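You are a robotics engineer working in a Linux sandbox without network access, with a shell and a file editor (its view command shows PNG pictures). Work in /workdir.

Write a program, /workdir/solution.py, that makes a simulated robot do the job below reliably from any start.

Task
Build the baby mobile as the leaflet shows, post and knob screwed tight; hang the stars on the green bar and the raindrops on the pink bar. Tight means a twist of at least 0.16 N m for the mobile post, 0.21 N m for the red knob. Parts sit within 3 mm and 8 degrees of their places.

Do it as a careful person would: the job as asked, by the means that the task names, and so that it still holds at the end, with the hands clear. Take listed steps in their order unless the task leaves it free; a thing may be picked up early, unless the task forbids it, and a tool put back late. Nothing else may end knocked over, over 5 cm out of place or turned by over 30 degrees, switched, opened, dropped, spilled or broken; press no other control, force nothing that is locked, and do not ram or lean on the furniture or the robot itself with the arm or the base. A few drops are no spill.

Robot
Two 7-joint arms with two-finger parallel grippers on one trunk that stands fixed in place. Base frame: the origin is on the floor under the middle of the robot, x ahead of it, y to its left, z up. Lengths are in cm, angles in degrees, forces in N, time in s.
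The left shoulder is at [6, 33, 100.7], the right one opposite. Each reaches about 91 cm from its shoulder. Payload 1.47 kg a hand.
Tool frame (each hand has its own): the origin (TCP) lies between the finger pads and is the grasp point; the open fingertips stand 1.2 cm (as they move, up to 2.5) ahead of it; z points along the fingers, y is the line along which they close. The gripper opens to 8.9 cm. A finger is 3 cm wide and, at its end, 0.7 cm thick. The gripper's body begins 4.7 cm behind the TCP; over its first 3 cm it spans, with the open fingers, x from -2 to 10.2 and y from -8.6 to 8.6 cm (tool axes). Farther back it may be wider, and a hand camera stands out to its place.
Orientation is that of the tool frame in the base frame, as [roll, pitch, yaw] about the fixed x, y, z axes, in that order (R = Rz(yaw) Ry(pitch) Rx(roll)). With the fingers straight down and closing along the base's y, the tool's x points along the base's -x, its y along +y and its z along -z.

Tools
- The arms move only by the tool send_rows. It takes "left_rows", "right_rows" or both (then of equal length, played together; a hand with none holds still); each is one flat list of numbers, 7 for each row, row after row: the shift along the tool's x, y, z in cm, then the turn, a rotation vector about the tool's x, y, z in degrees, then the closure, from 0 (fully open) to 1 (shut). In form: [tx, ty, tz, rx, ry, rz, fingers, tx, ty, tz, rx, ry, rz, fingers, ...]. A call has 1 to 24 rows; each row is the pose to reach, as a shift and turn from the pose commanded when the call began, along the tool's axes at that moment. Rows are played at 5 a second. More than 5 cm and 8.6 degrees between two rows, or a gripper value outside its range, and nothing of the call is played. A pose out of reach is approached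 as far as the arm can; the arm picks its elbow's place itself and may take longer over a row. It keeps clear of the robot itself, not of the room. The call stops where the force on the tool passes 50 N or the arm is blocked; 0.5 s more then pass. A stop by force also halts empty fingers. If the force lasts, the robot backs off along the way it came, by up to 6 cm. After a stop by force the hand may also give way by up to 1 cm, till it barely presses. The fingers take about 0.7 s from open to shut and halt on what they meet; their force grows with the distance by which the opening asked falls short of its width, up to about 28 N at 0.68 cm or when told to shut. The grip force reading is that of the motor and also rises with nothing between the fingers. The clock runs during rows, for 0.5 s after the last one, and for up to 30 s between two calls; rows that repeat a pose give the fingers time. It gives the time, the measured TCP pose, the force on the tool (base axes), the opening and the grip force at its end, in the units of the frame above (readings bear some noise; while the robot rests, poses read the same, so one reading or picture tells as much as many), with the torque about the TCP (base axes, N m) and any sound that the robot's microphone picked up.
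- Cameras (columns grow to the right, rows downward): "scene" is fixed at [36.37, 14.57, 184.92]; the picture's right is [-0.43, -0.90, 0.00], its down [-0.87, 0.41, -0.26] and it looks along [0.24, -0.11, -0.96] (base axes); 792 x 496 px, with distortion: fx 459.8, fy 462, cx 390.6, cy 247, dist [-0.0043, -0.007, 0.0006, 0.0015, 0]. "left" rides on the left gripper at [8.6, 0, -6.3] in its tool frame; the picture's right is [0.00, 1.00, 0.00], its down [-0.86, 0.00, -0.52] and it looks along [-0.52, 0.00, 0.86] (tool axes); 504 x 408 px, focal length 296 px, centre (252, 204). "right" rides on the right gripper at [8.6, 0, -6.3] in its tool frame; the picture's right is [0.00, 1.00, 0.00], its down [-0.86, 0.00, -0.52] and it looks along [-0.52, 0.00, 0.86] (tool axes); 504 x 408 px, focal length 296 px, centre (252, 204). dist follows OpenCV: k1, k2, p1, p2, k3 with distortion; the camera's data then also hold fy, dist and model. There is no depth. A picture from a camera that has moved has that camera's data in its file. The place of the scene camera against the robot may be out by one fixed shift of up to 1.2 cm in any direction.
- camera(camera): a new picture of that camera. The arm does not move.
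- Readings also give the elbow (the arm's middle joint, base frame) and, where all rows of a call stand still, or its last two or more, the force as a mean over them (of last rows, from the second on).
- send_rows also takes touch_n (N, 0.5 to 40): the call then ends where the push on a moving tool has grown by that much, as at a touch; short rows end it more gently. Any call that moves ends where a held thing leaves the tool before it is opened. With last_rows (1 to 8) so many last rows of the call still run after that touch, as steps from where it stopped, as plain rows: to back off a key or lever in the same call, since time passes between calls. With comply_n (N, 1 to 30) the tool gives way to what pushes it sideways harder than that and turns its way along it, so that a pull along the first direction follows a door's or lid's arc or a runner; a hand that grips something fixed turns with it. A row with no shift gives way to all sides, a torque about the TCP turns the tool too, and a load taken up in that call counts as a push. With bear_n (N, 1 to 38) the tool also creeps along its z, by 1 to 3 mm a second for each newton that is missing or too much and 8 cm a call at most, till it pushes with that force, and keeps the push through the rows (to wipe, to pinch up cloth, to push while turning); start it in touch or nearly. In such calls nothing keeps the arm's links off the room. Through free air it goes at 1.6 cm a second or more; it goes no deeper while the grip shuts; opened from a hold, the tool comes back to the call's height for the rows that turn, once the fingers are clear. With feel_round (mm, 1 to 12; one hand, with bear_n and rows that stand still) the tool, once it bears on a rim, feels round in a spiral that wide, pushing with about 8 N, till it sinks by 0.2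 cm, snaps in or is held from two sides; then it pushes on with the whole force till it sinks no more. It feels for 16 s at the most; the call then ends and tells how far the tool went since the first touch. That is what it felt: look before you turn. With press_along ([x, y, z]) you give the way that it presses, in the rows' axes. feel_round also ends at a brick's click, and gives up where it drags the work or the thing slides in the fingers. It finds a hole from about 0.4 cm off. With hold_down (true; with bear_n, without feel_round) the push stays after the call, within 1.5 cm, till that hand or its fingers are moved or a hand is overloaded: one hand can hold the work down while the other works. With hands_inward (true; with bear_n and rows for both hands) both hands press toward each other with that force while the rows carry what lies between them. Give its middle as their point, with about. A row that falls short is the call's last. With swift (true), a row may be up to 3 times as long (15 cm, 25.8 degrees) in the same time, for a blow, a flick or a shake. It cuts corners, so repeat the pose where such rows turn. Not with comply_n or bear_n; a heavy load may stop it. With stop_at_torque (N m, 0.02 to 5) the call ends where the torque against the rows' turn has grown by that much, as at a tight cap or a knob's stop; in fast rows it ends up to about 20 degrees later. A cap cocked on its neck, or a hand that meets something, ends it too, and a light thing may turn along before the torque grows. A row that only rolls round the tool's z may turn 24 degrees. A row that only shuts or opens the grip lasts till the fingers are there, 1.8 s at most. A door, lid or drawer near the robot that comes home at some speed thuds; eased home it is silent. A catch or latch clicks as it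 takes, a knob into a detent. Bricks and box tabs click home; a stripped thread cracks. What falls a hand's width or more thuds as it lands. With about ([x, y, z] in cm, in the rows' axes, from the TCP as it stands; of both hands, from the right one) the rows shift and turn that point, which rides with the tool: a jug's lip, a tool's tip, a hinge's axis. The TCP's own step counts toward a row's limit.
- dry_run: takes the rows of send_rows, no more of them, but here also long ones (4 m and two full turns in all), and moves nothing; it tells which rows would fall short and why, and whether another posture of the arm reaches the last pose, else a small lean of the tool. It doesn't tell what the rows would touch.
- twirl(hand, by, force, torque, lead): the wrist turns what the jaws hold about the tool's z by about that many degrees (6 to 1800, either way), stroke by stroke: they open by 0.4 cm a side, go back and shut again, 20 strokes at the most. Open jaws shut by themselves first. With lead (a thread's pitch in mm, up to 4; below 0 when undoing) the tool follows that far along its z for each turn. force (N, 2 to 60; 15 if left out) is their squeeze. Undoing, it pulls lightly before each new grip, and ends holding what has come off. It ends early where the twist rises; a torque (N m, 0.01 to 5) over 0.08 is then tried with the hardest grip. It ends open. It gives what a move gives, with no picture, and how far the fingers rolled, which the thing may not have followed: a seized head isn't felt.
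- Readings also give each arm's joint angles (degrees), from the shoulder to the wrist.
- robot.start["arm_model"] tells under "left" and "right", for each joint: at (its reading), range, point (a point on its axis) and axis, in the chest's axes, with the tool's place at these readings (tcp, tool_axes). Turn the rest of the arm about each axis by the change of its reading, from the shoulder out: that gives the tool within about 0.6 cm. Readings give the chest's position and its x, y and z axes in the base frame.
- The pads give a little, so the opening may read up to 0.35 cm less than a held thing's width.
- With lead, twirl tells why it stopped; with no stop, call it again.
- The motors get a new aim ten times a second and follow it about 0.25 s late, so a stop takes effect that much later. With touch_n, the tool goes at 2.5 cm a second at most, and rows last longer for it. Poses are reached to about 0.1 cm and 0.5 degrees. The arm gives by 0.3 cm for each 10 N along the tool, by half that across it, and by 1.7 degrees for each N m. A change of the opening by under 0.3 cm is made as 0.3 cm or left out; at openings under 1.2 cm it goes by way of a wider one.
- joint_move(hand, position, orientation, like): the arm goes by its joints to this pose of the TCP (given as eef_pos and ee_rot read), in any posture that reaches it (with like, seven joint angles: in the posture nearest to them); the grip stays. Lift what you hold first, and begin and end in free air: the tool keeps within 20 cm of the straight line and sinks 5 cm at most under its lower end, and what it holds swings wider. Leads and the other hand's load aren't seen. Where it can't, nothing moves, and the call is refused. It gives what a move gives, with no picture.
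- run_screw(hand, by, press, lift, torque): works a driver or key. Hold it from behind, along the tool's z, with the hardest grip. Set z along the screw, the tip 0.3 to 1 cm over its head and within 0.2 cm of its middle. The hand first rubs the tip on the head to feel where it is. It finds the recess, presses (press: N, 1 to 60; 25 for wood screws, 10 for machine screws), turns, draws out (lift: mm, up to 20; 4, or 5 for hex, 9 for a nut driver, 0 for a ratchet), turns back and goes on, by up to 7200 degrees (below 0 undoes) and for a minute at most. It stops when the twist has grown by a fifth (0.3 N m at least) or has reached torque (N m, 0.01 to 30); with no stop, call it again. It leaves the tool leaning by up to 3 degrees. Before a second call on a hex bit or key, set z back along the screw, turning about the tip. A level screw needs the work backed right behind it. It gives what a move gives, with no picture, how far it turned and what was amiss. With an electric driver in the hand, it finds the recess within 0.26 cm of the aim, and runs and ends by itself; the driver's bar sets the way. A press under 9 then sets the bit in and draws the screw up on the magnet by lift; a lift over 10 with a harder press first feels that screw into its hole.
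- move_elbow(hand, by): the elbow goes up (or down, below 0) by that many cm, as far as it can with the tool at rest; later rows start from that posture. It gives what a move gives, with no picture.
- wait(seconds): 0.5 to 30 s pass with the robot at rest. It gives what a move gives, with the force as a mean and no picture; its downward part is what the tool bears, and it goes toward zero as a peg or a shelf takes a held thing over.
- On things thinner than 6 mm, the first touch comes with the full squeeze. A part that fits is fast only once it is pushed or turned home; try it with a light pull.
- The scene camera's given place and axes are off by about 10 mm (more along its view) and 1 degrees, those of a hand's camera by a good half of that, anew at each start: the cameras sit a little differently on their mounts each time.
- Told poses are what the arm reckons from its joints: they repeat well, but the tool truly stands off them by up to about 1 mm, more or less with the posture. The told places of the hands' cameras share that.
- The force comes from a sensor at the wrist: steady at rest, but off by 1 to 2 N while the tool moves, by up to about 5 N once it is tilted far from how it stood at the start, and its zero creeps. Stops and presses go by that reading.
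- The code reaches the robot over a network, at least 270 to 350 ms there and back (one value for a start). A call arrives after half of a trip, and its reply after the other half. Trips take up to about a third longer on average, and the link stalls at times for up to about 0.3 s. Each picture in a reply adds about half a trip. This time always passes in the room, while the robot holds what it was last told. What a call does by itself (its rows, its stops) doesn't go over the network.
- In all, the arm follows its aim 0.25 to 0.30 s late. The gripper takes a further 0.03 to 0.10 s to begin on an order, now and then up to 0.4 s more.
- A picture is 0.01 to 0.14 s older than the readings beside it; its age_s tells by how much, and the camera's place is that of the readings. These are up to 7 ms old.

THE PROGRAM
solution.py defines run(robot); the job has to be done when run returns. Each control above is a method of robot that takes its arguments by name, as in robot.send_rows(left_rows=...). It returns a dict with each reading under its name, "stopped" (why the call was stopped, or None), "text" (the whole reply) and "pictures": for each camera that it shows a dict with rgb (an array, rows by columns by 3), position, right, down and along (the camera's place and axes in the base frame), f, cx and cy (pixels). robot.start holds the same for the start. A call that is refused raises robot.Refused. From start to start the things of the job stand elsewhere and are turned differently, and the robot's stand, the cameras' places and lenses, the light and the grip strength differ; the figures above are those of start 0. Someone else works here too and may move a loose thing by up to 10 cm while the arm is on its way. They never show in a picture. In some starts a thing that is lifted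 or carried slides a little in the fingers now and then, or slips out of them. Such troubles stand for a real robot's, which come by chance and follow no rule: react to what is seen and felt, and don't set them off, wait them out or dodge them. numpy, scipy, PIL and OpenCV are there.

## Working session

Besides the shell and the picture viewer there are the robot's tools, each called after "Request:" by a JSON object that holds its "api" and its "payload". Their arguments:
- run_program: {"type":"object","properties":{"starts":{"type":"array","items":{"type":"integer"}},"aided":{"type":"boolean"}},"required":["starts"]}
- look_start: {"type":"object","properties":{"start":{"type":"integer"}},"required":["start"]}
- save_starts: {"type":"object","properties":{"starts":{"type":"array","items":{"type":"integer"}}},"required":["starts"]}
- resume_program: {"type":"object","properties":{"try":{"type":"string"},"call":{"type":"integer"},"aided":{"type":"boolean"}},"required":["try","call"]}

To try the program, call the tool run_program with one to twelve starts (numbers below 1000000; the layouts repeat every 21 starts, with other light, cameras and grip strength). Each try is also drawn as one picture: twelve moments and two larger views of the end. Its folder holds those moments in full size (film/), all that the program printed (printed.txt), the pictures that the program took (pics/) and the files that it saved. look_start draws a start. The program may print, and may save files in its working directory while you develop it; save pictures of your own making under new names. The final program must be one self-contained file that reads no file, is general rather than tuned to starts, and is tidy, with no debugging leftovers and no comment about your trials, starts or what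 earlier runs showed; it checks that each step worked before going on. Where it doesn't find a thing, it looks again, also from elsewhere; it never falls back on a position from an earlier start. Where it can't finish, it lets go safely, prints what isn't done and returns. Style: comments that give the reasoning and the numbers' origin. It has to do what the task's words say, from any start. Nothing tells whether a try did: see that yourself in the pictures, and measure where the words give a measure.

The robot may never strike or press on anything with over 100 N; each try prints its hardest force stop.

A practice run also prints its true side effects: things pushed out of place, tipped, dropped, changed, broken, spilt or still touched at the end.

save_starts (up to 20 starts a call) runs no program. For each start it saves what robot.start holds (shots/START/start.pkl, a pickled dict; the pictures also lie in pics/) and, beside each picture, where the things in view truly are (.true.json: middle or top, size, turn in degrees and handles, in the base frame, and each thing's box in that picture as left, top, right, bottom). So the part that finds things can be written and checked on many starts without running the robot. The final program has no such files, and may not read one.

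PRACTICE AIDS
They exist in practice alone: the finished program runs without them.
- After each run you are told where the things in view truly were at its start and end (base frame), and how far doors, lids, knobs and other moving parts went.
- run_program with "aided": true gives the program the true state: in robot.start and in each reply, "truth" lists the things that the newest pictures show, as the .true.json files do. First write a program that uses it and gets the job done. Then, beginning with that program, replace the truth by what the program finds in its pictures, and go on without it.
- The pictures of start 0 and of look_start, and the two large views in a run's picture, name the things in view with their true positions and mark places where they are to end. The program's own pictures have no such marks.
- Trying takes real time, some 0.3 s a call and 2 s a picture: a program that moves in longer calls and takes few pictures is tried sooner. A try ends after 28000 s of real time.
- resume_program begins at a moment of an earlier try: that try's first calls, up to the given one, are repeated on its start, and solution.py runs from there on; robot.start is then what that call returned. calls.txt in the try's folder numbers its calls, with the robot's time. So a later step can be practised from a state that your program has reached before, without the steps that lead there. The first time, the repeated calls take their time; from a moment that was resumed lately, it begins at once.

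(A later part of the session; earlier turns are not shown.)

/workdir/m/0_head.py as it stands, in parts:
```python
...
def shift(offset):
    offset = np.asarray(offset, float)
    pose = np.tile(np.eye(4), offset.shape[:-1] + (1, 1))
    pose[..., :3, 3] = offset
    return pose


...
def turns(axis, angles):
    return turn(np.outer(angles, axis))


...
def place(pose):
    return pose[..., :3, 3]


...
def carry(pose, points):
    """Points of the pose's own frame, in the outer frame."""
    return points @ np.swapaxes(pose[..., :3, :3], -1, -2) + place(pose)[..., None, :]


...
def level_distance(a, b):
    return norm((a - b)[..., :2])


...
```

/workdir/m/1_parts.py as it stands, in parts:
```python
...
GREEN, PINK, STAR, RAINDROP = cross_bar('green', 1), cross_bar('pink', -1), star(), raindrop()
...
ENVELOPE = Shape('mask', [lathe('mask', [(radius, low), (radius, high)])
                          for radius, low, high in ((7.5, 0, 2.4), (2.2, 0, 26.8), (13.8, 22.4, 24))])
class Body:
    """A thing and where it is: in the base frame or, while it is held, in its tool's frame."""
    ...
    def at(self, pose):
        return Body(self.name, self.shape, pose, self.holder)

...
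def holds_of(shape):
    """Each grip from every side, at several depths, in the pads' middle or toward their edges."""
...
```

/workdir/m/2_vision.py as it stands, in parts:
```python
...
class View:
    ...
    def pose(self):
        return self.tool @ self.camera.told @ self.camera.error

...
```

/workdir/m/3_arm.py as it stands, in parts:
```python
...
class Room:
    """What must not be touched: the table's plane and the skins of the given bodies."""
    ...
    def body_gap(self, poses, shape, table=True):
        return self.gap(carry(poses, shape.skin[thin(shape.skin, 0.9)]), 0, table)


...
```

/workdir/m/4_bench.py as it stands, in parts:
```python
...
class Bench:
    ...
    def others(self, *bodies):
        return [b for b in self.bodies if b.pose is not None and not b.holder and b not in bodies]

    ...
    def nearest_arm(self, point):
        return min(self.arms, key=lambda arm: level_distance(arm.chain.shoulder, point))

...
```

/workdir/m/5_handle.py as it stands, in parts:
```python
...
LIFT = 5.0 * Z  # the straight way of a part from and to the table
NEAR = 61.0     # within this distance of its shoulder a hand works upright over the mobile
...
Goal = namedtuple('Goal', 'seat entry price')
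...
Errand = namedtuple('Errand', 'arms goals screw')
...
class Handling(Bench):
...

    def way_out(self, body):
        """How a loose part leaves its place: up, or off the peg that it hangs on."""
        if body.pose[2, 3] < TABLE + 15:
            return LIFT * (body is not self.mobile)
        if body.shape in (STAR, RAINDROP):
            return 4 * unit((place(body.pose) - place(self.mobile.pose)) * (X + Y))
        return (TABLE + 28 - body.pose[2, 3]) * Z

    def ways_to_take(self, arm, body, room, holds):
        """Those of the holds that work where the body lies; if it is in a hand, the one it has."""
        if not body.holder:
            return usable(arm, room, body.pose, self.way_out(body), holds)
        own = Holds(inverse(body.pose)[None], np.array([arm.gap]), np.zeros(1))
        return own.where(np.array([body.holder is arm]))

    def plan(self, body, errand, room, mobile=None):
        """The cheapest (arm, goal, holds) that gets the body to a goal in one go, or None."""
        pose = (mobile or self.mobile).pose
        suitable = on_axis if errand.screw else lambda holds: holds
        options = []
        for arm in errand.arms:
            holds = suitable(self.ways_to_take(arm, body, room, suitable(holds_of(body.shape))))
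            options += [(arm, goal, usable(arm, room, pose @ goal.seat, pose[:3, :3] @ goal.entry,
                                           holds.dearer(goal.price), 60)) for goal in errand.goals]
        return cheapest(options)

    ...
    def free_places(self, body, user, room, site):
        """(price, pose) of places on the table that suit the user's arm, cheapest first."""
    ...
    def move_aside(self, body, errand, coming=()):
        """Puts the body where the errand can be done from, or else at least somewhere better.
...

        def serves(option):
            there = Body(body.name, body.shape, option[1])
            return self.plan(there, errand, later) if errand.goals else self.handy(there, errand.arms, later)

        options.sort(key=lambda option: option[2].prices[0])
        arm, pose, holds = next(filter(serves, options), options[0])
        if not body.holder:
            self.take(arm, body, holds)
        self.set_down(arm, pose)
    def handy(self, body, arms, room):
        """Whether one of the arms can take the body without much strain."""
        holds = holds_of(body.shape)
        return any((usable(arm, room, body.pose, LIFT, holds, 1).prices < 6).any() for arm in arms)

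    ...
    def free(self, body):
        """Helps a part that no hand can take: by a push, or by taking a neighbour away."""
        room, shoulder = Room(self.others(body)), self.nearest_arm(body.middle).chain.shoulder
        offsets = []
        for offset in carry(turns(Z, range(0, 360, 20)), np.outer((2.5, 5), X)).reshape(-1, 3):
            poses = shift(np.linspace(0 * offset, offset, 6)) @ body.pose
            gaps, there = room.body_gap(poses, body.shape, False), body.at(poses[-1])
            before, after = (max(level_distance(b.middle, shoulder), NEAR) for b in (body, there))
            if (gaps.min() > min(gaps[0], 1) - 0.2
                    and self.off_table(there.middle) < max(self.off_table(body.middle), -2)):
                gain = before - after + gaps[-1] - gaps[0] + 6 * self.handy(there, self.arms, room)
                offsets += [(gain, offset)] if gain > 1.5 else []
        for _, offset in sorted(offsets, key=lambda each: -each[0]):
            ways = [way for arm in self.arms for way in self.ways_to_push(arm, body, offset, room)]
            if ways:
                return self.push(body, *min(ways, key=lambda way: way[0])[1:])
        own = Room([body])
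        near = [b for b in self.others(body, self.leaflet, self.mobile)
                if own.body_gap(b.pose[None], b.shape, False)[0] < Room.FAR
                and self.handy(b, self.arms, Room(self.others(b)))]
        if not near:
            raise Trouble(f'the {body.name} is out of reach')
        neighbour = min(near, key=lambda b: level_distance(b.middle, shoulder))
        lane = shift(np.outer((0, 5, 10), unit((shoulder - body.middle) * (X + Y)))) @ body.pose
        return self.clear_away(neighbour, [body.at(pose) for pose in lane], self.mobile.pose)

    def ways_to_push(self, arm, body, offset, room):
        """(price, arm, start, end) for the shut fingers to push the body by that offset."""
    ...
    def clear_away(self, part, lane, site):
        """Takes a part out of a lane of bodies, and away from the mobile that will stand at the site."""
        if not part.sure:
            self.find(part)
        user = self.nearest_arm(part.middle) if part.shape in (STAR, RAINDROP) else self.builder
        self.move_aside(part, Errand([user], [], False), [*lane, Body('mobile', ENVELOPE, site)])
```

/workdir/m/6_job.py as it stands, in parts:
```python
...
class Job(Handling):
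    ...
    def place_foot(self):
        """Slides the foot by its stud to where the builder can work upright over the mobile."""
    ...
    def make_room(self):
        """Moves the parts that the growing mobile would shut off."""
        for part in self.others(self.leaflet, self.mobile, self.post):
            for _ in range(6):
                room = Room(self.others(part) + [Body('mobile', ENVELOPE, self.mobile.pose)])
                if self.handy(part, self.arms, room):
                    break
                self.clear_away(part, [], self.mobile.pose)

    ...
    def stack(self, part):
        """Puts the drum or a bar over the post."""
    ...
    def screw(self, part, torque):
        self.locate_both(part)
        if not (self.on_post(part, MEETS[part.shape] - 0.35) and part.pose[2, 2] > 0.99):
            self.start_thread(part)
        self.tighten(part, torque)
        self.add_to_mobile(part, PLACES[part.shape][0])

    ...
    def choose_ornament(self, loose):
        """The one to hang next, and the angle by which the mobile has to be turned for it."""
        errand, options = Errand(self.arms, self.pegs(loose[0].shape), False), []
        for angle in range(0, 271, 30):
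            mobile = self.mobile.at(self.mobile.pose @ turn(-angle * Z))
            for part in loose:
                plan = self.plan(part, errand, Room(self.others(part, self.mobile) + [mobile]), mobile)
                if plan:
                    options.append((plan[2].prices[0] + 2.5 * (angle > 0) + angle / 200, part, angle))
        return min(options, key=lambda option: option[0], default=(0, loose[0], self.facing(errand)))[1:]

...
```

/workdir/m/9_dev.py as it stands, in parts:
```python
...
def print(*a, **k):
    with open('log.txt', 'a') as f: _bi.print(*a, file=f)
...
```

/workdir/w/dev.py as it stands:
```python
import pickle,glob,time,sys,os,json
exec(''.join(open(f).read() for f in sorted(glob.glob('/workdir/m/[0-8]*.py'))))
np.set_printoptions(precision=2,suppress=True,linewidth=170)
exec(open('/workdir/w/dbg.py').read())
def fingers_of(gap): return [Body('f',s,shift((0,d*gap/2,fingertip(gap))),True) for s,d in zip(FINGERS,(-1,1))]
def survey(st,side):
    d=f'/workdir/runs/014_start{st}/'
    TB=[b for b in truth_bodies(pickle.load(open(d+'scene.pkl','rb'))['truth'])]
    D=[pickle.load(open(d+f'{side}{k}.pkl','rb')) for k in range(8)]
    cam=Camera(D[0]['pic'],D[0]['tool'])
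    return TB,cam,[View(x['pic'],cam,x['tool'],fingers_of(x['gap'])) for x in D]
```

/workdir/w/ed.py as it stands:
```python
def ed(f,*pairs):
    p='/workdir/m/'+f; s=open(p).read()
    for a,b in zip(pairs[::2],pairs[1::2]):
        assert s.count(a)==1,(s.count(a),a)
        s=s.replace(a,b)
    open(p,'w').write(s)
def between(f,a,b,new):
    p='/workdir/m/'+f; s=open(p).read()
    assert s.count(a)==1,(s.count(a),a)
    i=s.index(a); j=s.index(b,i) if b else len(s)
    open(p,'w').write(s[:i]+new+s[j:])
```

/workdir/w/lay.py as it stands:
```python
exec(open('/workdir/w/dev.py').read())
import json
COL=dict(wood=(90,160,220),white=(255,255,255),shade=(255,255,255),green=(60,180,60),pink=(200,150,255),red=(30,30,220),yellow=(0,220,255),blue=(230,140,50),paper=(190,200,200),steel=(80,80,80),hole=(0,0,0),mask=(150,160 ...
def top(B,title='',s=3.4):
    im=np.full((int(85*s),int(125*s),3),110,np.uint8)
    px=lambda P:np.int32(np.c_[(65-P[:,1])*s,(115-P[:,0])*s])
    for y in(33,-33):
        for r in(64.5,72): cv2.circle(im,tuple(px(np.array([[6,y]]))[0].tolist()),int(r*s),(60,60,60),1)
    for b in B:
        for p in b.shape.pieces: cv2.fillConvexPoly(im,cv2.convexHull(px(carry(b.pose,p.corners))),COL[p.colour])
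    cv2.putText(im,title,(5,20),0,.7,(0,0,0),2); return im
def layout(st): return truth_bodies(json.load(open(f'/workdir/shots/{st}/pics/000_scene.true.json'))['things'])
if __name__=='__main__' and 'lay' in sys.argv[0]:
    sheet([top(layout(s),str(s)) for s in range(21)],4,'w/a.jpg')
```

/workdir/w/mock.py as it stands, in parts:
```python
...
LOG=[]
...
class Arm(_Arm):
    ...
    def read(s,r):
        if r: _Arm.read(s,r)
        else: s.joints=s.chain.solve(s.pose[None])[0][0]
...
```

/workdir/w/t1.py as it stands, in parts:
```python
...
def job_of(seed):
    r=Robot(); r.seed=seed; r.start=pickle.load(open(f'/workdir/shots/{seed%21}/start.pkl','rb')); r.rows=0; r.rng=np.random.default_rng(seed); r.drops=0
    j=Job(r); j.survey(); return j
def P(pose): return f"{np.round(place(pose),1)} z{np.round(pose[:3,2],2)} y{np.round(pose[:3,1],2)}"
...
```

```bash
cd /workdir; cat m/9_dev.py; cat w/mock.py; cat w/m0.txt w/m1.txt; cat mk.sh
```

```text
# ================================================================ DEVELOPMENT HOOKS
import pickle as _pk, os as _os, time as _time, traceback as _tb, json as _json, inspect as _insp
np.set_printoptions(precision=2, suppress=True, linewidth=200)
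_S = dict(n=0, t=0.0, truth={}, job=None, depth=0)
_CFG = _json.load(open('/workdir/w/cfg.json'))
import builtins as _bi
def print(*a, **k):
    with open('log.txt', 'a') as f: _bi.print(*a, file=f)
def _log(*a): print(f"[{_S['n']} {_S['t']:.0f}s]", *a)
class _Robot:
    def __init__(s, r):
        s._r, s.start, s.Refused = r, r.start, r.Refused; s._note(r.start)
    def _note(s, rep):
        _S['t'] = rep.get('t', _S['t']) or _S['t']; _S['last'] = rep
        if rep.get('truth'): _S['truth'] = rep['truth']
    def __getattr__(s, name):
        f = getattr(s._r, name)
        def g(**k):
            _S['n'] += 1
            try: rep = f(**k)
            except s.Refused as e:
                _log('REFUSED', name, str(e)[:200]); raise
            s._note(rep)
            snd = [l for l in rep.get('text', '').split('\n') if 'sound' in l.lower() or 'heard' in l.lower()]
            if snd: _log('   SOUND', snd)
            odd = [l for l in rep.get('text', '').split('\n') if l and not l.startswith(('t:', 'left_', 'right_', 'chest', 'left joints', 'right joints', 'stopped', 'truth', 'heard')) and name != 'camera']
            if odd: _log('   TEXT', name, str(odd)[:400])
            return rep
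        return g
def _p(pose):
    r = Rotation.from_matrix(pose[:3, :3]).as_euler('xyz', degrees=True)
    return f"{place(pose)} {np.round(r, 1)}"
def _truth(body):
    key = {'foot': 'foot', 'green bar': 'green', 'pink bar': 'pink'}.get(body.name, body.name)
    T = [t for t in (_S['truth'] or []) if key in t['name']]
    if not T or body.pose is None: return ''
    pose = body.holder.pose @ body.pose if body.holder else body.pose
    c = carry(pose, (FOOT if key == 'foot' else body.shape).centre[None])[0]
    t = min(T, key=lambda t: norm(np.array(t['centre']) - c))
    return f"err {c - np.array(t['centre'])} tyaw {t['yaw']} ttilt {t.get('tilt')}"
def _wrap(cls, name, before=None, after=None):
    f = getattr(cls, name)
    def g(self, *a, **k):
        if before: before(self, *a, **k)
        t0 = _time.process_time()
        r = f(self, *a, **k)
        if after: after(self, r, *a, **k)
        if _time.process_time() - t0 > 8 and name in ('plan', 'route', 'sought', 'choose_ornament', 'check_grip'): _log('   slow', name, round(_time.process_time() - t0))
        return r
    setattr(cls, name, g)
def _nm(a): return ' '.join(x.name if isinstance(x, Body) else x.side if isinstance(x, Arm) else f'{x:.2f}' if isinstance(x, (int, float)) else '' for x in a)
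def _bel(self, r, body, result, sure=True):
    if result is None: _log('  believe', body.name, 'None')
    elif sure or not r or _CFG.get('verbose'): _log('  believe', body.name, r, f'sup {result.support:.2f} n {result.good:.0f}', _p(result.body.pose), 'held' if body.holder else '', _truth(result.body))
_wrap(Bench, 'believe', after=_bel)
for _n in 'find take clear_away move_aside set_down push slide_foot bring lower start_thread tighten turn_mobile withdraw give_up'.split():
    _wrap(Job, _n, before=lambda self, *a, _n=_n, **k: _log(_n, _nm(a)))
_wrap(Job, 'sight_mobile', after=lambda self, r, v: _log('  mobile', _p(self.mobile.pose), _truth(self.mobile)))
_wrap(Job, 'misfit', after=lambda self, r, part, seat, *a: _log('  misfit', part.name, None if r is None else _p(r), _truth(part.at(self.mobile.pose @ seat))))
_wrap(Job, 'choose_ornament', after=lambda self, r, *a: _log('  choose', r[0].name, r[0].middle, r[1]))
_wrap(Job, 'fetch', after=lambda self, r, body, e: _log('  fetched', r[0].side, 'goal tool', _p(self.over_seat(body, r[1].seat, 0)), 'in hand', _p(body.pose)))
for _n in ('plan', 'sought'): _wrap(Job, _n)
_wrap(Job, 'check_grip', after=lambda self, r, arm, v: _log('  in hand', _p(arm.held.pose), 'first', _p(arm.first_seen), _truth(arm.held)))
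cv2.setNumThreads(1)
_wrap(Arm, 'route', after=lambda self, r, goal, *a: r is None and _log('  no route', _p(goal)))
_wrap(Arm, 'grip', after=lambda self, r, w: _log('  grip', self.side, r, f'{self.gap:.2f}/{w}', _S['last'].get(self.side + '_finger_force'), _p(self.pose), 'F', self.force))
def _snd(self, r, poses, **o):
    if r or 'bear_n' in o:
        h = ''
        if self.held and self.held.shape in PLACES: h = f"h={_S['job'].height_over(self.held, PLACES[self.held.shape][0]):.2f}"
        _log('  send', {k: v for k, v in o.items() if k != 'press_along'}, (r or '')[:50], _p(self.pose), 'F', self.force, 'T', self.torque, h)
_wrap(Arm, 'send', after=_snd)
def _look(self, v):
    if _CFG.get('views'): _dump((v, [b.at(b.pose) for b in _S['job'].bodies if b.pose is not None]), f"view_{_S['n']}.pkl")
_wrap(Arm, 'look', after=_look)
def _named():
    return {k: v for k, v in globals().items() if isinstance(v, (Shape, type)) and getattr(v, '__module__', None) in (Shape.__module__, None) or isinstance(v, Shape)}
class _P(_pk.Pickler):
    def persistent_id(s, o):
        if isinstance(o, _Robot): return 'ROBOT'
        if any(o is f for f in FINGERS): return 'F%d' % [o is f for f in FINGERS].index(True)
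        return s.names.get(id(o))
def _dump(o, name):
    with open(name, 'wb') as f:
        p = _P(f); p.names = {id(v): k for k, v in _named().items()}; p.dump(o)
def _load(name, robot=None):
    class U(_pk.Unpickler):
        def persistent_load(s, k): return robot if k == 'ROBOT' else FINGERS[int(k[1])] if k in ('F0', 'F1') else globals()[k]
    return U(open(name, 'rb')).load()
_attempt = Job.attempt
def _att(self, step, *a):
    _S['job'] = self; _S['step'] = _S.get('step', -1) + 1
    if _S['step'] < _S.get('from', 0): return True
    if _S['step'] > _CFG.get('until', 99): raise SystemExit
    def logged(*a):
        _dump((self, _S['step']), f"state_{_S['n']}.pkl"); _log('=== STEP', _S['step'], step.__name__, _nm(a))
        try: return step(*a)
        except Trouble as e: _log('TROUBLE', e, '<', ' < '.join(f.name for f in _tb.extract_tb(e.__traceback__)[::-1] if f.name not in ('g', 'logged'))); raise
    return _attempt(self, logged, *a)
Job.attempt = _att
_run, _Job = run, Job
def run(robot):
    global Job
    robot = _Robot(robot)
    if _CFG.get('resume') and robot.start.get('t', 0) > 1:
        import glob as _g
        best = None
        for f in _CFG['resume']:
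            job, step = _load(f, robot)
            d = sum(norm(place(a.pose) - robot.start[a.side + '_eef_pos']) for a in job.arms)
            if best is None or d < best[0]: best = d, job, step, f
        _, job, _S['from'], f = best
        _S['n'] = int(f.split('_')[-1][:-4]); print('resumed', f, best[0])
        for a in job.arms: a.read(robot.start)
        if _CFG.get('exp'):
            _S['job'] = job
            try: exec(open(_CFG['exp']).read(), dict(globals(), job=job, robot=robot))
            except Exception: print(_tb.format_exc())
            return
        class Job(_Job):
            def __new__(cls, r):
                globals()['Job'] = _Job
                return job
    try: _run(robot)
    except SystemExit: pass
    except Exception: print(_tb.format_exc()); _bi.print(_tb.format_exc()[-600:])
    _log('END cpu', round(_time.process_time()))
# belief-only simulation of the planner: python w/mock.py seed...   (seed%21 = layout; seed>=21: perturbed + drops)
import sys,glob,pickle,os,json,time,types,traceback
exec(open('/workdir/w/lay.py').read())
LOG=[]
def log(*a): LOG.append(' '.join(map(str,a)))
def fit(bodies,slacks,views,others=(),reaches=(),camera=None): return [Fit(b.at(b.pose),100,0) for b in bodies]
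_Arm=Arm
class Arm(_Arm):
    def rest(s): pass
    def look(s): return types.SimpleNamespace(camera=s.camera,tool=s.pose)
    def send(s,poses,**o):
        poses=np.array(poses); J=s.chain.follow(poses,s.joints); s.robot.rows+=len(poses)
        if J is None:
            j,st=s.chain.solve(poses[-1:])
            log('  !follow',s.side,np.round(place(poses[-1]),1),np.round(s.joints),st,[f.name for f in traceback.extract_stack()[-5:-1]])
            if st[0]==np.inf: return None
            J=j
        s.pose,s.joints=poses[-1],J[-1]
        if s.closure<1: s.gap=OPEN*(1-s.closure)
        job=s.robot.job
        if s.held and s.held is not job.mobile and len(poses)>8 and s.robot.drops and s.robot.rng.random()<0.04 and 'touch_n' not in o:
            s.robot.drops-=1; lost=s.unload(); s.gap=0
            where=place(poses[s.robot.rng.integers(len(poses))]); scatter(job,lost,where,4,s.robot.rng,True); lost.sure=False
            log('  DROP',lost.name,np.round(lost.middle),lost.shape.rest_of(lost.pose)); raise Trouble('slipped')
    def feel(s,goal,step=0.2,force=3.0):
        if step==0.12 and s.held: s.send(straight(s.pose,shift(0.8*Z)@goal,1,2),touch_n=1); return True
        s.send(straight(s.pose,goal,1,2),touch_n=1); return False
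    def grip(s,w): s.closure=1.0; s.gap=w; return True
    def park(s): s.pose=s.parking; s.joints=s.chain.solve(s.pose[None])[0][0]; s.parked=True
    def read(s,r):
        if r: _Arm.read(s,r)
        else: s.joints=s.chain.solve(s.pose[None])[0][0]
def scatter(job,b,where,r,rng,anyrest):
    room=Room(job.others(b))
    for k in range(3000):
        p=where*(X+Y)+TABLE*Z+rng.normal(size=3)*(X+Y)*(r*(1+k/100))
        rest=b.shape.rests[rng.integers(len(b.shape.rests)) if anyrest else b.shape.rest_of(b.pose)]
        if b.shape is POST: rest=POST.rests[1]
        if b.shape in (STAR,RAINDROP): rest=b.shape.rests[0]
        pose=shift(p)@turn(rng.uniform(0,360)*Z)@rest
        c=carry(pose,b.shape.centre[None])[0]
        inside=any(o.shape.distance(carry(inverse(o.pose),c[None]))[0]<0 for o in job.others(b))
        if room.body_gap(pose[None],b.shape,False)[0]>0.4 and not inside and job.off_table(p)<(-8 if b.shape is FOOT else -2) and min(level_distance(p,a.chain.shoulder) for a in job.arms)<82 and carry(inverse(job.leaflet.pose),p[None])[0,1]<-2: b.pose=pose; return
class Robot:
    class Refused(Exception): pass
    def move_elbow(s,**k): return None
_Job=Job
class Job(_Job):
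    def survey(s):
        r=s.robot; r.job=s
        for a in s.arms: a.park(); a.fingers(OPEN)
        P=pickle.load(open(f'/workdir/w/lay{r.seed%21}.pkl','rb'))
        for b in s.bodies:
            k=[n for n,p in P].index({'green bar':'green','pink bar':'pink','raindrop':'drop'}.get(b.name,b.name)); b.pose=P.pop(k)[1]; b.sure=True
        pic=r.start['pictures']['scene']; base=carry(s.leaflet.pose,np.array([(x,y,0) for x in(-19,19) for y in(2,17)]))
        s.table=table_sides(View(pic,Camera(pic)),np.vstack([base,*(b.middle for b in s.bodies[1:])]))
        if len(s.table)>200: s.table=np.array([[-1,0,51.],[1,0,-123],[0,1,-64],[0,-1,-66]])
        if r.seed>=21:
            for k in r.rng.choice(10,3,replace=False)+1: scatter(s,s.bodies[k],s.bodies[k].middle,5,r.rng,False)
        r.pics=[top(s.others(),str(r.seed),2.4)]
    def refresh(s,*a): pass
    def scene(s): return None
    def sight(s,b,v): b.sure=True
    def sought(s,b,*a): return Fit(b.at(b.pose),100,0)
    def perched(s,*a): return []
    def turned(s,pose,*a): return Fit(s.mobile.at(pose),100,0)
    def lower(s,arm,part,seat,home=0.3): arm.line(s.over_seat(part,seat,0))
    def stroke(s,part,*a): s.builder.send(s.builder.pose@turns(Z,range(20,281,20))); return 280,1.0
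    def review(s): pass
    def attempt(s,step,*a):
        def f(*a):
            t=time.process_time()
            try: step(*a)
            except Trouble as e: log('  TROUBLE',step.__name__,e,[f.name for f in traceback.extract_tb(e.__traceback__)][2:]); raise
            finally:
                if time.process_time()-t>25: log('  slow',step.__name__,round(time.process_time()-t))
        ok=_Job.attempt(s,f,*a)
        if step.__name__=='make_room' or not ok: s.robot.pics.append(top(s.others(),'' if ok else 'FAIL',2.4))
        return ok
    def set_down(s,arm,pose): b=arm.held; _Job.set_down(s,arm,pose); log('aside',b.name,arm.side[0],np.round(b.middle[:2]),b.shape.rest_of(pose))
    def push(s,b,*a): log('push',b.name,np.round(b.middle[:2])); _Job.push(s,b,*a)
    def slide_foot(s,lane): _Job.slide_foot(s,lane); log('foot',np.round(s.mobile.middle[:2]))
    def turn_mobile(s,a): log('turn',round(a)); _Job.turn_mobile(s,a)
    def give_up(s): log('FAILED')
import builtins
def print(*a,**k): pass
def go(seed):
    r=Robot(); r.seed=seed; r.start=pickle.load(open(f'/workdir/shots/{seed%21}/start.pkl','rb')); r.rows=0; r.rng=np.random.default_rng(seed); r.drops=2*(seed>=21)
    LOG.clear(); t=time.process_time()
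    try: run(r)
    except Exception: log(traceback.format_exc())
    builtins.print(f'#{seed}',f'cpu {time.process_time()-t:.0f} rows {r.rows}:','; '.join(LOG).replace('. ',' ').replace('.]',']'),flush=True)
    sheet(r.pics,3,f'/workdir/w/mock{seed}.jpg')
    return r
if __name__=='__main__' and 'mock' in sys.argv[0]:
    for s in sys.argv[1:]: go(int(s))
#11 cpu 96 rows 1317: aside green bar l [60 45] 0; foot [56 -1]; push post [88  1]; aside post l [58 55] 1; aside post l [60 52] 0; aside knob l [62 25] 0; turn 60; turn 90
#6 cpu 31 rows 219: foot [62  9];   TROUBLE make_room the pink bar is out of reach ['clear_away', 'move_aside', 'free'];   TROUBLE make_room the pink bar is out of reach ['clear_away', 'move_aside', 'free'];   TROUBLE make_room the pink bar is out of reach ['clear_away', 'move_aside', 'free'];   TROUBLE make_room the pink bar is out of reach ['clear_away', 'move_aside', 'free'];   TROUBLE make_room the pink bar is out of reach ['clear_away', 'move_aside', 'free'];   TROUBLE make_room the pink bar is out of reach ['clear_away', 'move_aside', 'free'];   TROUBLE make_room the pink bar is out of reach ['clear_away', 'move_aside', 'free'];   TROUBLE make_room the pink bar is out of reach ['clear_away', 'move_aside', 'free'];   TROUBLE make_room the pink bar is out of reach ['clear_away', 'move_aside', 'free'];   TROUBLE make_room the pink bar is out of reach ['clear_away', 'move_aside', 'free']; FAILED
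#21 cpu 203 rows 4192: aside post l [62 48] 0;   DROP pink bar [69 17 75] 1;   TROUBLE stack slipped ['bring', 'go', 'travel', 'play', 'send'];   !follow left [ 64.5   5.5 107.7] [ 23  40   4  51  -3  90 -94] [inf] ['attempt', 'attempt', 'withdraw', 'feel']; aside knob l [65 30] 0;   DROP knob [64 -7 75] 2;   TROUBLE screw slipped ['start_thread', 'send']; aside knob r [62 30] 2; aside knob l [65 32] 1; aside knob l [65 32] 1; aside knob l [65 32] 1; aside knob l [65 32] 1; aside knob l [65 32] 1; aside knob l [65 32] 1; aside knob l [65 32] 1; aside knob l [65 32] 1; aside knob l [65 32] 1; aside knob l [65 32] 1; aside knob l [65 32] 1;   TROUBLE screw there is no way to hold the knob ['start_thread', 'fetch'];   slow screw 26; aside knob l [65 32] 1; aside knob l [65 32] 1; aside knob l [65 32] 1; aside knob l [65 32] 1; aside knob l [65 32] 1; aside knob l [65 32] 1; aside knob l [65 32] 1; aside knob l [65 32] 1; aside knob l [65 32] 1; aside knob l [65 32] 1; aside knob l [65 32] 1; aside knob l [65 32] 1;   TROUBLE screw there is no way to hold the knob ['start_thread', 'fetch']; aside knob l [65 32] 1; aside knob l [65 32] 1; aside knob l [65 32] 1; aside knob l [65 32] 1; aside knob l [65 32] 1; aside knob l [65 32] 1; aside knob l [65 32] 1; aside knob l [65 32] 1; aside knob l [65 32] 1; aside knob l [65 32] 1; aside knob l [65 32] 1; aside knob l [65 32] 1;   TROUBLE screw there is no way to hold the knob ['start_thread', 'fetch']; aside knob l [65 32] 1; aside knob l [65 32] 1; aside knob l [65 32] 1; aside knob l [65 32] 1; aside knob l [65 32] 1; aside knob l [65 32] 1; aside knob l [65 32] 1; aside knob l [65 32] 1; aside knob l [65 32] 1; aside knob l [65 32] 1; aside knob l [65 32] 1; aside knob l [65 32] 1;   TROUBLE screw there is no way to hold the knob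 ['start_thread', 'fetch']; aside knob l [65 32] 1; aside knob l [65 32] 1; aside knob l [65 32] 1; aside knob l [65 32] 1; aside knob l [65 32] 1; aside knob l [65 32] 1; aside knob l [65 32] 1; aside knob l [65 32] 1; aside knob l [65 32] 1; aside knob l [65 32] 1; aside knob l [65 32] 1; aside knob l [65 32] 1;   TROUBLE screw there is no way to hold the knob ['start_thread', 'fetch']; aside knob l [65 32] 1; aside knob l [65 32] 1; aside knob l [65 32] 1; aside knob l [65 32] 1; aside knob l [65 32] 1; aside knob l [65 32] 1; aside knob l [65 32] 1; aside knob l [65 32] 1; aside knob l [65 32] 1; aside knob l [65 32] 1; aside knob l [65 32] 1; aside knob l [65 32] 1;   TROUBLE screw there is no way to hold the knob ['start_thread', 'fetch']; aside knob l [65 32] 1; aside knob l [65 32] 1; aside knob l [65 32] 1; aside knob l [65 32] 1; aside knob l [65 32] 1; aside knob l [65 32] 1; aside knob l [65 32] 1; aside knob l [65 32] 1; aside knob l [65 32] 1; aside knob l [65 32] 1; aside knob l [65 32] 1; aside knob l [65 32] 1;   TROUBLE screw there is no way to hold the knob ['start_thread', 'fetch']; aside knob l [65 32] 1; aside knob l [65 32] 1; aside knob l [65 32] 1; aside knob l [65 32] 1; aside knob l [65 32] 1; aside knob l [65 32] 1; aside knob l [65 32] 1; aside knob l [65 32] 1; aside knob l [65 32] 1; aside knob l [65 32] 1; aside knob l [65 32] 1; aside knob l [65 32] 1;   TROUBLE screw there is no way to hold the knob ['start_thread', 'fetch']; aside knob l [65 32] 1; aside knob l [65 32] 1; aside knob l [65 32] 1; aside knob l [65 32] 1; aside knob l [65 32] 1; aside knob l [65 32] 1; aside knob l [65 32] 1; aside knob l [65 32] 1; aside knob l [65 32] 1; aside knob l [65 32] 1; aside knob l [65 32] 1; aside knob l [65 32] 1;   TROUBLE screw there is no way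 to hold the knob ['start_thread', 'fetch']; FAILED
#23 cpu 62 rows 1359: aside green bar l [65 45] 0; aside pink bar l [65 52] 0; aside post l [68 38] 0; foot [65 18]; aside knob l [75 42] 0; aside drum l [68 -8] 0; turn 180; turn 150
#25 cpu 158 rows 887: aside pink bar l [65 35] 0; aside post l [60 52] 0; foot [62  9];   TROUBLE screw the knob is out of reach ['start_thread', 'fetch', 'move_aside', 'free'];   TROUBLE screw the knob is out of reach ['start_thread', 'fetch', 'move_aside', 'free'];   TROUBLE screw the knob is out of reach ['start_thread', 'fetch', 'move_aside', 'free'];   TROUBLE screw the knob is out of reach ['start_thread', 'fetch', 'move_aside', 'free'];   TROUBLE screw the knob is out of reach ['start_thread', 'fetch', 'move_aside', 'free'];   !follow left [ 73.3  24.6 121.6] [ 5 35 -0 42  5 84 75] [inf] ['attempt', 'attempt', 'withdraw', 'feel'];   TROUBLE screw the knob is out of reach ['start_thread', 'fetch', 'move_aside', 'free'];   TROUBLE screw the knob is out of reach ['start_thread', 'fetch', 'move_aside', 'free'];   TROUBLE screw the knob is out of reach ['start_thread', 'fetch', 'move_aside', 'free'];   !follow left [ 73.3  24.6 121.6] [ 7 35 -5 42  8 84 74] [inf] ['attempt', 'attempt', 'withdraw', 'feel'];   TROUBLE screw the knob is out of reach ['start_thread', 'fetch', 'move_aside', 'free'];   TROUBLE screw the knob is out of reach ['start_thread', 'fetch', 'move_aside', 'free']; FAILED
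#27 cpu 39 rows 1180: foot [62  9]; aside post l [58 50] 0; aside knob l [58 35] 0; turn 90; turn 90
#8 cpu 74 rows 1103: push pink bar [80 10]; aside post r [ 62 -50] 0; aside pink bar l [55 10] 0; turn 120; turn 120
#22 cpu 83 rows 1065: aside post l [68 35] 0; aside knob l [65 30] 0; turn 210
#24 cpu 78 rows 1094: foot [55 -3]; aside post l [62 42] 0; turn 90;   slow hang 26; turn 90
#26 cpu 77 rows 1139: aside raindrop r [ 62 -32] 0; aside post l [60 58] 1; aside post l [60 55] 0; turn 90; turn 90
#28 cpu 51 rows 1083: aside post l [65 28] 0; foot [57 -0]; turn 210; turn 90
#29 cpu 53 rows 1362: aside green bar l [60 28] 0; aside drum l [62 38] 0; foot [57 -0]; push pink bar [80 10]; aside post r [62 20] 0; aside knob l [62 28] 0; turn 90; turn 210
#!/bin/bash
# mk.sh [final]
cd /workdir
if [ "$1" = final ]; then cat m/[0-8]*.py > solution.py; else cat m/[0-9]*.py > solution.py; fi
OMP_NUM_THREADS=1 python -c "import solution" && wc -l solution.py
```

```bash
cd /workdir; cat w/t1.py; cat w/lay.py; cat w/dv.py; python - <<'E'
from PIL import Image
ims=[Image.open(f'/workdir/w/mock{s}.jpg') for s in (6,21,25)]
W=max(i.width for i in ims);H=sum(i.height for i in ims)
o=Image.new('RGB',(W,H));y=0
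for i in ims:o.paste(i,(0,y));y+=i.height
o.save('/workdir/w/a.jpg');print(o.size)
E
```

```text
exec(open('/workdir/w/mock.py').read())
from builtins import print
def job_of(seed):
    r=Robot(); r.seed=seed; r.start=pickle.load(open(f'/workdir/shots/{seed%21}/start.pkl','rb')); r.rows=0; r.rng=np.random.default_rng(seed); r.drops=0
    j=Job(r); j.survey(); return j
def P(pose): return f"{np.round(place(pose),1)} z{np.round(pose[:3,2],2)} y{np.round(pose[:3,1],2)}"
if 't1' in sys.argv[0]:
  for seed,name in ((11,'post'),(5,'post'),(18,'post'),(6,'pink'),(8,'pink'),(3,'post')):
    j=job_of(seed); b=getattr(j,name); print(seed,name,b.middle,[round(level_distance(b.middle,a.chain.shoulder)) for a in j.arms])
    for arm in j.arms:
        for tag,room in (('all',Room(j.others(b))),('noleaf',Room(j.others(b,j.leaflet))),('empty',Room([]))):
            h=j.ways_to_take(arm,b,room,holds_of(b.shape)); print('  ',arm.side,tag,h.count,h.prices[:1],P(b.pose@h.poses[0]) if h.count else '')
exec(open('/workdir/w/dev.py').read())
import json
COL=dict(wood=(90,160,220),white=(255,255,255),shade=(255,255,255),green=(60,180,60),pink=(200,150,255),red=(30,30,220),yellow=(0,220,255),blue=(230,140,50),paper=(190,200,200),steel=(80,80,80),hole=(0,0,0),mask=(150,160,160))
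def top(B,title='',s=3.4):
    im=np.full((int(85*s),int(125*s),3),110,np.uint8)
    px=lambda P:np.int32(np.c_[(65-P[:,1])*s,(115-P[:,0])*s])
    for y in(33,-33):
        for r in(64.5,72): cv2.circle(im,tuple(px(np.array([[6,y]]))[0].tolist()),int(r*s),(60,60,60),1)
    for b in B:
        for p in b.shape.pieces: cv2.fillConvexPoly(im,cv2.convexHull(px(carry(b.pose,p.corners))),COL[p.colour])
    cv2.putText(im,title,(5,20),0,.7,(0,0,0),2); return im
def layout(st): return truth_bodies(json.load(open(f'/workdir/shots/{st}/pics/000_scene.true.json'))['things'])
if __name__=='__main__' and 'lay' in sys.argv[0]:
    sheet([top(layout(s),str(s)) for s in range(21)],4,'w/a.jpg')
import sys,glob,pickle,os,json,time
sys.path.insert(0,'/workdir')
exec(''.join(open(f).read() for f in sorted(glob.glob('/workdir/m/[0-9]*.py'))))
exec(open('/workdir/w/dbg.py').read())
def lv(run,n):
    v,B=_load(f'/workdir/runs/{run}/view_{n}.pkl')
    return v,B
def byname(B,n): return [b for b in B if b.name==n][0]
def st(run,n=None):
    ns=sorted(int(f.split('_')[-1][:-4]) for f in glob.glob(f'/workdir/runs/{run}/state_*.pkl'))
    n=ns[-1] if n is None else max(k for k in ns if k<=n)
    job,step=_load(f'/workdir/runs/{run}/state_{n}.pkl'); _S['job']=job
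    return job
import builtins; print=builtins.print
def _log(*a): pass
(900, 612)
```

View /workdir/w/a.jpg

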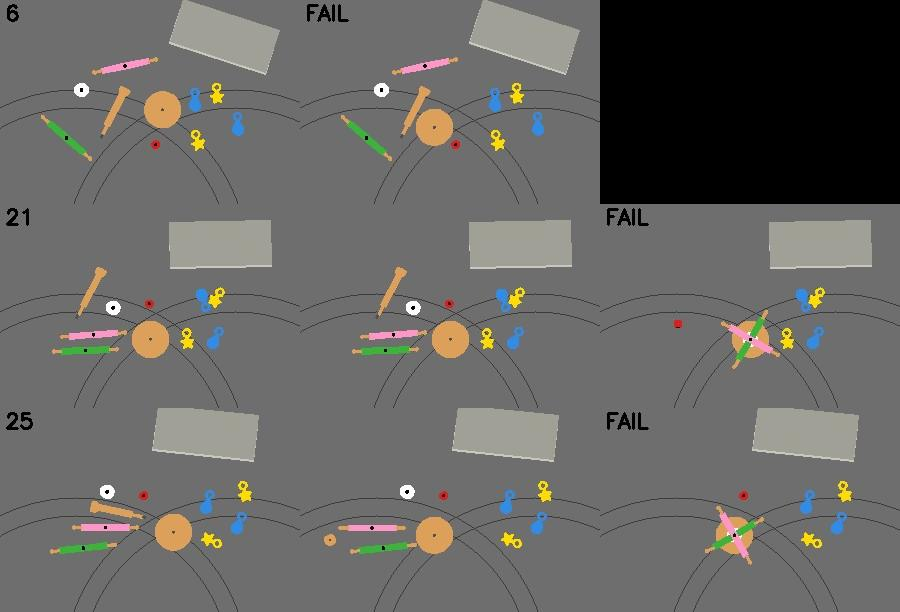

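```bash
cd /workdir; cat > w/t2.py <<'E'
exec(open('/workdir/w/t1.py').read())
j=job_of(6); j.place_foot(); b=j.pink; print(b.middle, place(j.mobile.pose))
room=Room(j.others(b))
for arm in j.arms: print(arm.side, j.ways_to_take(arm,b,room,holds_of(b.shape)).count)
shoulder=j.nearest_arm(b.middle).chain.shoulder
for offset in carry(turns(Z, range(0, 360, 20)), np.outer((2.5, 5), X)).reshape(-1, 3):
    poses = shift(np.linspace(0 * offset, offset, 6)) @ b.pose
    gaps, there = room.body_gap(poses, b.shape, False), b.at(poses[-1])
    before, after = (max(level_distance(x.middle, shoulder), NEAR) for x in (b, there))
    if after<before: print(offset[:2],gaps.min().round(1),(before-after).round(1),j.handy(there,j.arms,room),[len(list(j.ways_to_push(a,b,offset,room))) for a in j.arms],[len(list(j.ways_to_push(a,b,offset,Room([])))) for a in j.arms])
for o in j.others(b): print(o.name, Room([b]).body_gap(o.pose[None],o.shape,False))
E
OMP_NUM_THREADS=1 python w/t2.py
```

```text
[87.5 12.8 74.8] [62.  9. 74.]
left 0
right 0
[0.43 2.46] 4.0 0.1 False [3, 0] [3, 0]
[0.87 4.92] 4.0 0.2 False [1, 0] [3, 0]
[-0.43  2.46] 3.9 1.0 False [0, 0] [0, 0]
[-0.87  4.92] 2.9 1.9 False [0, 0] [0, 0]
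[-1.25  2.17] 3.3 1.7 False [0, 0] [0, 0]
[-2.5   4.33] 1.4 3.4 False [0, 0] [0, 0]
[-1.92  1.61] 3.1 2.2 False [1, 0] [1, 0]
[-3.83  3.21] 0.6 4.5 False [0, 0] [0, 0]
[-2.35  0.86] 3.3 2.5 False [0, 0] [0, 0]
[-4.7   1.71] 1.1 5.0 False [0, 0] [0, 0]
[-2.5  0. ] 3.8 2.4 False [0, 0] [0, 0]
[-5.  0.] 2.2 4.8 True [0, 0] [0, 0]
[-2.35 -0.86] 4.0 2.1 False [0, 0] [0, 0]
[-4.7  -1.71] 2.1 4.1 False [0, 0] [0, 0]
[-1.92 -1.61] 4.0 1.4 False [5, 0] [5, 0]
[-3.83 -3.21] 2.6 2.8 False [5, 0] [5, 0]
[-1.25 -2.17] 4.0 0.7 False [6, 0] [6, 0]
[-2.5  -4.33] 3.6 1.2 False [5, 0] [5, 0]
leaflet [4.]
foot [4.]
green bar [4.]
post [4.]
star [4.]
star [4.]
raindrop [4.]
raindrop [4.]
knob [4.]
drum [4.]
```

```bash
cd /workdir; cat > w/t3.py <<'E'
exec(open('/workdir/w/t1.py').read())
j=job_of(25); j.place_foot(); b=j.knob; print(b.middle, place(j.mobile.pose))
def show():
  for tag,room in (('env',Room(j.others(b)+[Body('m',ENVELOPE,j.mobile.pose)])),('now',Room(j.others(b)))):
    for arm in j.arms:
        h=j.ways_to_take(arm,b,room,holds_of(b.shape)); print(tag,arm.side,h.count,h.prices[:3],P(b.pose@h.poses[0]) if h.count else '')
show()
j.make_room(); j.screw(j.post,.16); j.stack(j.drum); j.stack(j.green); j.stack(j.pink); show()
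print(LOG)
E
OMP_NUM_THREADS=1 python w/t3.py
```

```text
[78.42  5.09 75.41] [62.  9. 74.]
env left 0 [] 
env right 4 [2.39 2.69 2.99] [78.   3.9 77. ] z[ 0.33  0.8  -0.5 ] y[ 0.93 -0.38  0.  ]
now left 261 [0.58 0.64 0.69] [78.   5.3 77.2] z[ 0.24 -0.1  -0.97] y[-0.38 -0.93  0.  ]
now right 101 [0.82 0.83 0.85] [77.6  4.5 77.2] z[ 0.39  0.31 -0.87] y[ 0.61 -0.79  0.  ]
env left 0 [] 
env right 4 [2.39 2.69 2.99] [78.   3.9 77. ] z[ 0.33  0.8  -0.5 ] y[ 0.93 -0.38  0.  ]
now left 0 [] 
now right 22 [1.6  1.97 1.98] [78.   3.9 77. ] z[ 0.33  0.8  -0.5 ] y[ 0.93 -0.38  0.  ]
['aside pink bar l [65. 35.] 0', 'aside post l [60. 52.] 0', 'foot [62.  9.]']
```

```bash
cd /workdir; python - <<'E'
exec(open('w/ed.py').read())
ed('m/5_handle.py',
'''            gaps, there = room.body_gap(poses, body.shape, False), body.at(poses[-1])
''','''            gaps = np.minimum(room.body_gap(poses, body.shape, False), 2.5)  # room for a finger
            there = body.at(poses[-1])
''',
'''        options = []
        for price, pose in self.free_places(body, user, later, site):
''','''        places, options = self.free_places(body, user, later, site), []
        for price, pose in places:
''',
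'''        def serves(option):
            there = Body(body.name, body.shape, option[1])
            return self.plan(there, errand, later) if errand.goals else self.handy(there, errand.arms, later)

        options.sort(key=lambda option: option[2].prices[0])
        arm, pose, holds = next(filter(serves, options), options[0])
        if not body.holder:
''','''        def serves(pose, errand=errand, base=None):
            there = Body(body.name, body.shape, pose)
            return self.plan(there, errand, later, base) if errand.goals else self.handy(there, errand.arms, later)

        options.sort(key=lambda option: option[2].prices[0])
        choice = next((option for option in options if serves(option[1])), None)
        if not choice:  # it takes two moves, and the first has to lead on to a place that serves
            good = itertools.islice(filter(serves, (pose for _, pose in places[:48:5])), 4)
            onward = Errand(self.arms, [Goal(pose, LIFT, 0) for pose in good], False)
            choice = next((option for option in options if serves(option[1], onward, np.eye(4))), options[0])
        arm, pose, holds = choice
        if not body.holder:
''',
'''    def plan(self, body, errand, room, mobile=None):
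        """The cheapest (arm, goal, holds) that gets the body to a goal in one go, or None."""
        pose = (mobile or self.mobile).pose
''','''    def plan(self, body, errand, room, base=None):
        """The cheapest (arm, goal, holds) that gets the body to a goal in one go, or None.

        base: the frame that the goals are given in, if it is not the mobile as it stands.
        """
        pose = self.mobile.pose if base is None else base
''',
'''        user = self.nearest_arm(part.middle) if part.shape in (STAR, RAINDROP) else self.builder
        self.move_aside(part, Errand([user], [], False), [*lane, Body('mobile', ENVELOPE, site)])
''','''        self.move_aside(part, Errand([self.user(part)], [], False), [*lane, Body('mobile', ENVELOPE, site)])
''',
'''    def way_out(self, body):
''','''    def user(self, part):
        return self.nearest_arm(part.middle) if part.shape in (STAR, RAINDROP) else self.builder

    def way_out(self, body):
''')
ed('m/6_job.py','if self.handy(part, self.arms, room):','if self.handy(part, [self.user(part)], room):',
'Room(self.others(part, self.mobile) + [mobile]), mobile)','Room(self.others(part, self.mobile) + [mobile]), mobile.pose)')
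E
export OMP_NUM_THREADS=1; (timeout 560 python w/mock.py 6 25 > w/m0.txt &) ; timeout 560 python w/mock.py 21 > w/m1.txt; sleep 20; cut -c1-1200 w/m0.txt w/m1.txt
```

```text
#6 cpu 22 rows 219: foot [62  9];   TROUBLE make_room the pink bar is out of reach ['clear_away', 'move_aside', 'free'];   TROUBLE make_room the pink bar is out of reach ['clear_away', 'move_aside', 'free'];   TROUBLE make_room the pink bar is out of reach ['clear_away', 'move_aside', 'free'];   TROUBLE make_room the pink bar is out of reach ['clear_away', 'move_aside', 'free'];   TROUBLE make_room the pink bar is out of reach ['clear_away', 'move_aside', 'free'];   TROUBLE make_room the pink bar is out of reach ['clear_away', 'move_aside', 'free'];   TROUBLE make_room the pink bar is out of reach ['clear_away', 'move_aside', 'free'];   TROUBLE make_room the pink bar is out of reach ['clear_away', 'move_aside', 'free'];   TROUBLE make_room the pink bar is out of reach ['clear_away', 'move_aside', 'free'];   TROUBLE make_room the pink bar is out of reach ['clear_away', 'move_aside', 'free']; FAILED
#21 cpu 146 rows 4192: aside post l [62 48] 0;   DROP pink bar [69 17 75] 1;   TROUBLE stack slipped ['bring', 'go', 'travel', 'play', 'send'];   !follow left [ 64.5   5.5 107.7] [ 23  40   4  51  -3  90 -94] [inf] ['attempt', 'attempt', 'withdraw', 'feel']; aside knob l [65 30] 0;   DROP knob [64 -7 75] 2;   TROUBLE screw slipped ['start_thread', 'send']; aside knob r [62 30] 2; aside knob l [65 32] 1; aside knob l [65 32] 1; aside knob l [65 32] 1; aside knob l [65 32] 1; aside knob l [65 32] 1; aside knob l [65 32] 1; aside knob l [65 32] 1; aside knob l [65 32] 1; aside knob l [65 32] 1; aside knob l [65 32] 1; aside knob l [65 32] 1;   TROUBLE screw there is no way to hold the knob ['start_thread',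 'fetch']; aside knob l [65 32] 1; aside knob l [65 32] 1; aside knob l [65 32] 1; aside knob l [65 32] 1; aside knob l [65 32] 1; aside knob l [65 32] 1; aside knob l [65 32] 1; aside knob l [65 32] 1; aside knob l [65 32] 1; aside knob l [65 32] 1; aside knob l [65 32] 1; aside knob l [65 32] 1;   TROUBLE screw there is no way to hold the knob ['start_thread', 'fetch']; aside knob l [65 32] 1; aside knob l [65 32] 1; aside knob l [65 32] 1; aside knob l [65 32] 1; aside knob l [65 Traceback (most recent call last):
  File "<stdin>", line 2, in <module>
  File "<string>", line 2, in ed
FileNotFoundError: [Errno 2] No such file or directory: '/workdir/m/m/5_handle.py'
```

```bash
cd /workdir; cat w/ed.py; python - <<'E'
exec(open('w/ed.py').read())
ed('5_handle.py',
'''            gaps, there = room.body_gap(poses, body.shape, False), body.at(poses[-1])
''','''            gaps = np.minimum(room.body_gap(poses, body.shape, False), 2.5)  # room for a finger
            there = body.at(poses[-1])
''',
'''        options = []
        for price, pose in self.free_places(body, user, later, site):
''','''        places, options = self.free_places(body, user, later, site), []
        for price, pose in places:
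''',
'''        def serves(option):
            there = Body(body.name, body.shape, option[1])
            return self.plan(there, errand, later) if errand.goals else self.handy(there, errand.arms, later)

        options.sort(key=lambda option: option[2].prices[0])
        arm, pose, holds = next(filter(serves, options), options[0])
        if not body.holder:
''','''        def serves(pose, errand=errand, base=None):
            there = Body(body.name, body.shape, pose)
            return self.plan(there, errand, later, base) if errand.goals else self.handy(there, errand.arms, later)

        options.sort(key=lambda option: option[2].prices[0])
        choice = next((option for option in options if serves(option[1])), None)
        if not choice:  # it takes two moves, and the first has to lead on to a place that serves
            good = itertools.islice(filter(serves, (pose for _, pose in places[:48:5])), 4)
            onward = Errand(self.arms, [Goal(pose, LIFT, 0) for pose in good], False)
            choice = next((option for option in options if serves(option[1], onward, np.eye(4))), options[0])
        arm, pose, holds = choice
        if not body.holder:
''',
'''    def plan(self, body, errand, room, mobile=None):
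        """The cheapest (arm, goal, holds) that gets the body to a goal in one go, or None."""
        pose = (mobile or self.mobile).pose
''','''    def plan(self, body, errand, room, base=None):
        """The cheapest (arm, goal, holds) that gets the body to a goal in one go, or None.

        base: the frame that the goals are given in, if it is not the mobile as it stands.
        """
        pose = self.mobile.pose if base is None else base
''',
'''        user = self.nearest_arm(part.middle) if part.shape in (STAR, RAINDROP) else self.builder
        self.move_aside(part, Errand([user], [], False), [*lane, Body('mobile', ENVELOPE, site)])
''','''        self.move_aside(part, Errand([self.user(part)], [], False), [*lane, Body('mobile', ENVELOPE, site)])
''',
'''    def way_out(self, body):
''','''    def user(self, part):
        return self.nearest_arm(part.middle) if part.shape in (STAR, RAINDROP) else self.builder

    def way_out(self, body):
''')
ed('6_job.py','if self.handy(part, self.arms, room):','if self.handy(part, [self.user(part)], room):',
'Room(self.others(part, self.mobile) + [mobile]), mobile)','Room(self.others(part, self.mobile) + [mobile]), mobile.pose)')
E
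export OMP_NUM_THREADS=1; (timeout 560 python w/mock.py 6 25 > w/m0.txt &) ; timeout 560 python w/mock.py 21 > w/m1.txt; sleep 20; cut -c1-1200 w/m0.txt w/m1.txt
```

```text
def ed(f,*pairs):
    p='/workdir/m/'+f; s=open(p).read()
    for a,b in zip(pairs[::2],pairs[1::2]):
        assert s.count(a)==1,(s.count(a),a)
        s=s.replace(a,b)
    open(p,'w').write(s)
def between(f,a,b,new):
    p='/workdir/m/'+f; s=open(p).read()
    assert s.count(a)==1,(s.count(a),a)
    i=s.index(a); j=s.index(b,i) if b else len(s)
    open(p,'w').write(s[:i]+new+s[j:])
#6 cpu 54 rows 1292: foot [62  9]; push pink bar [88 13]; push pink bar [84 10]; aside post l [58 50] 0;   TROUBLE screw the left arm has no free way ['start_thread', 'fetch', 'move_aside', 'set_down', 'set_down', 'go', 'travel']; aside knob l [65 35] 0; turn 60; turn 90
#21 cpu 47 rows 1175: aside knob l [62 45] 0; aside post l [62 55] 0;   DROP green bar [68 20 75] 0;   TROUBLE stack slipped ['bring', 'go', 'travel', 'play', 'send']; turn 60; turn 90
```

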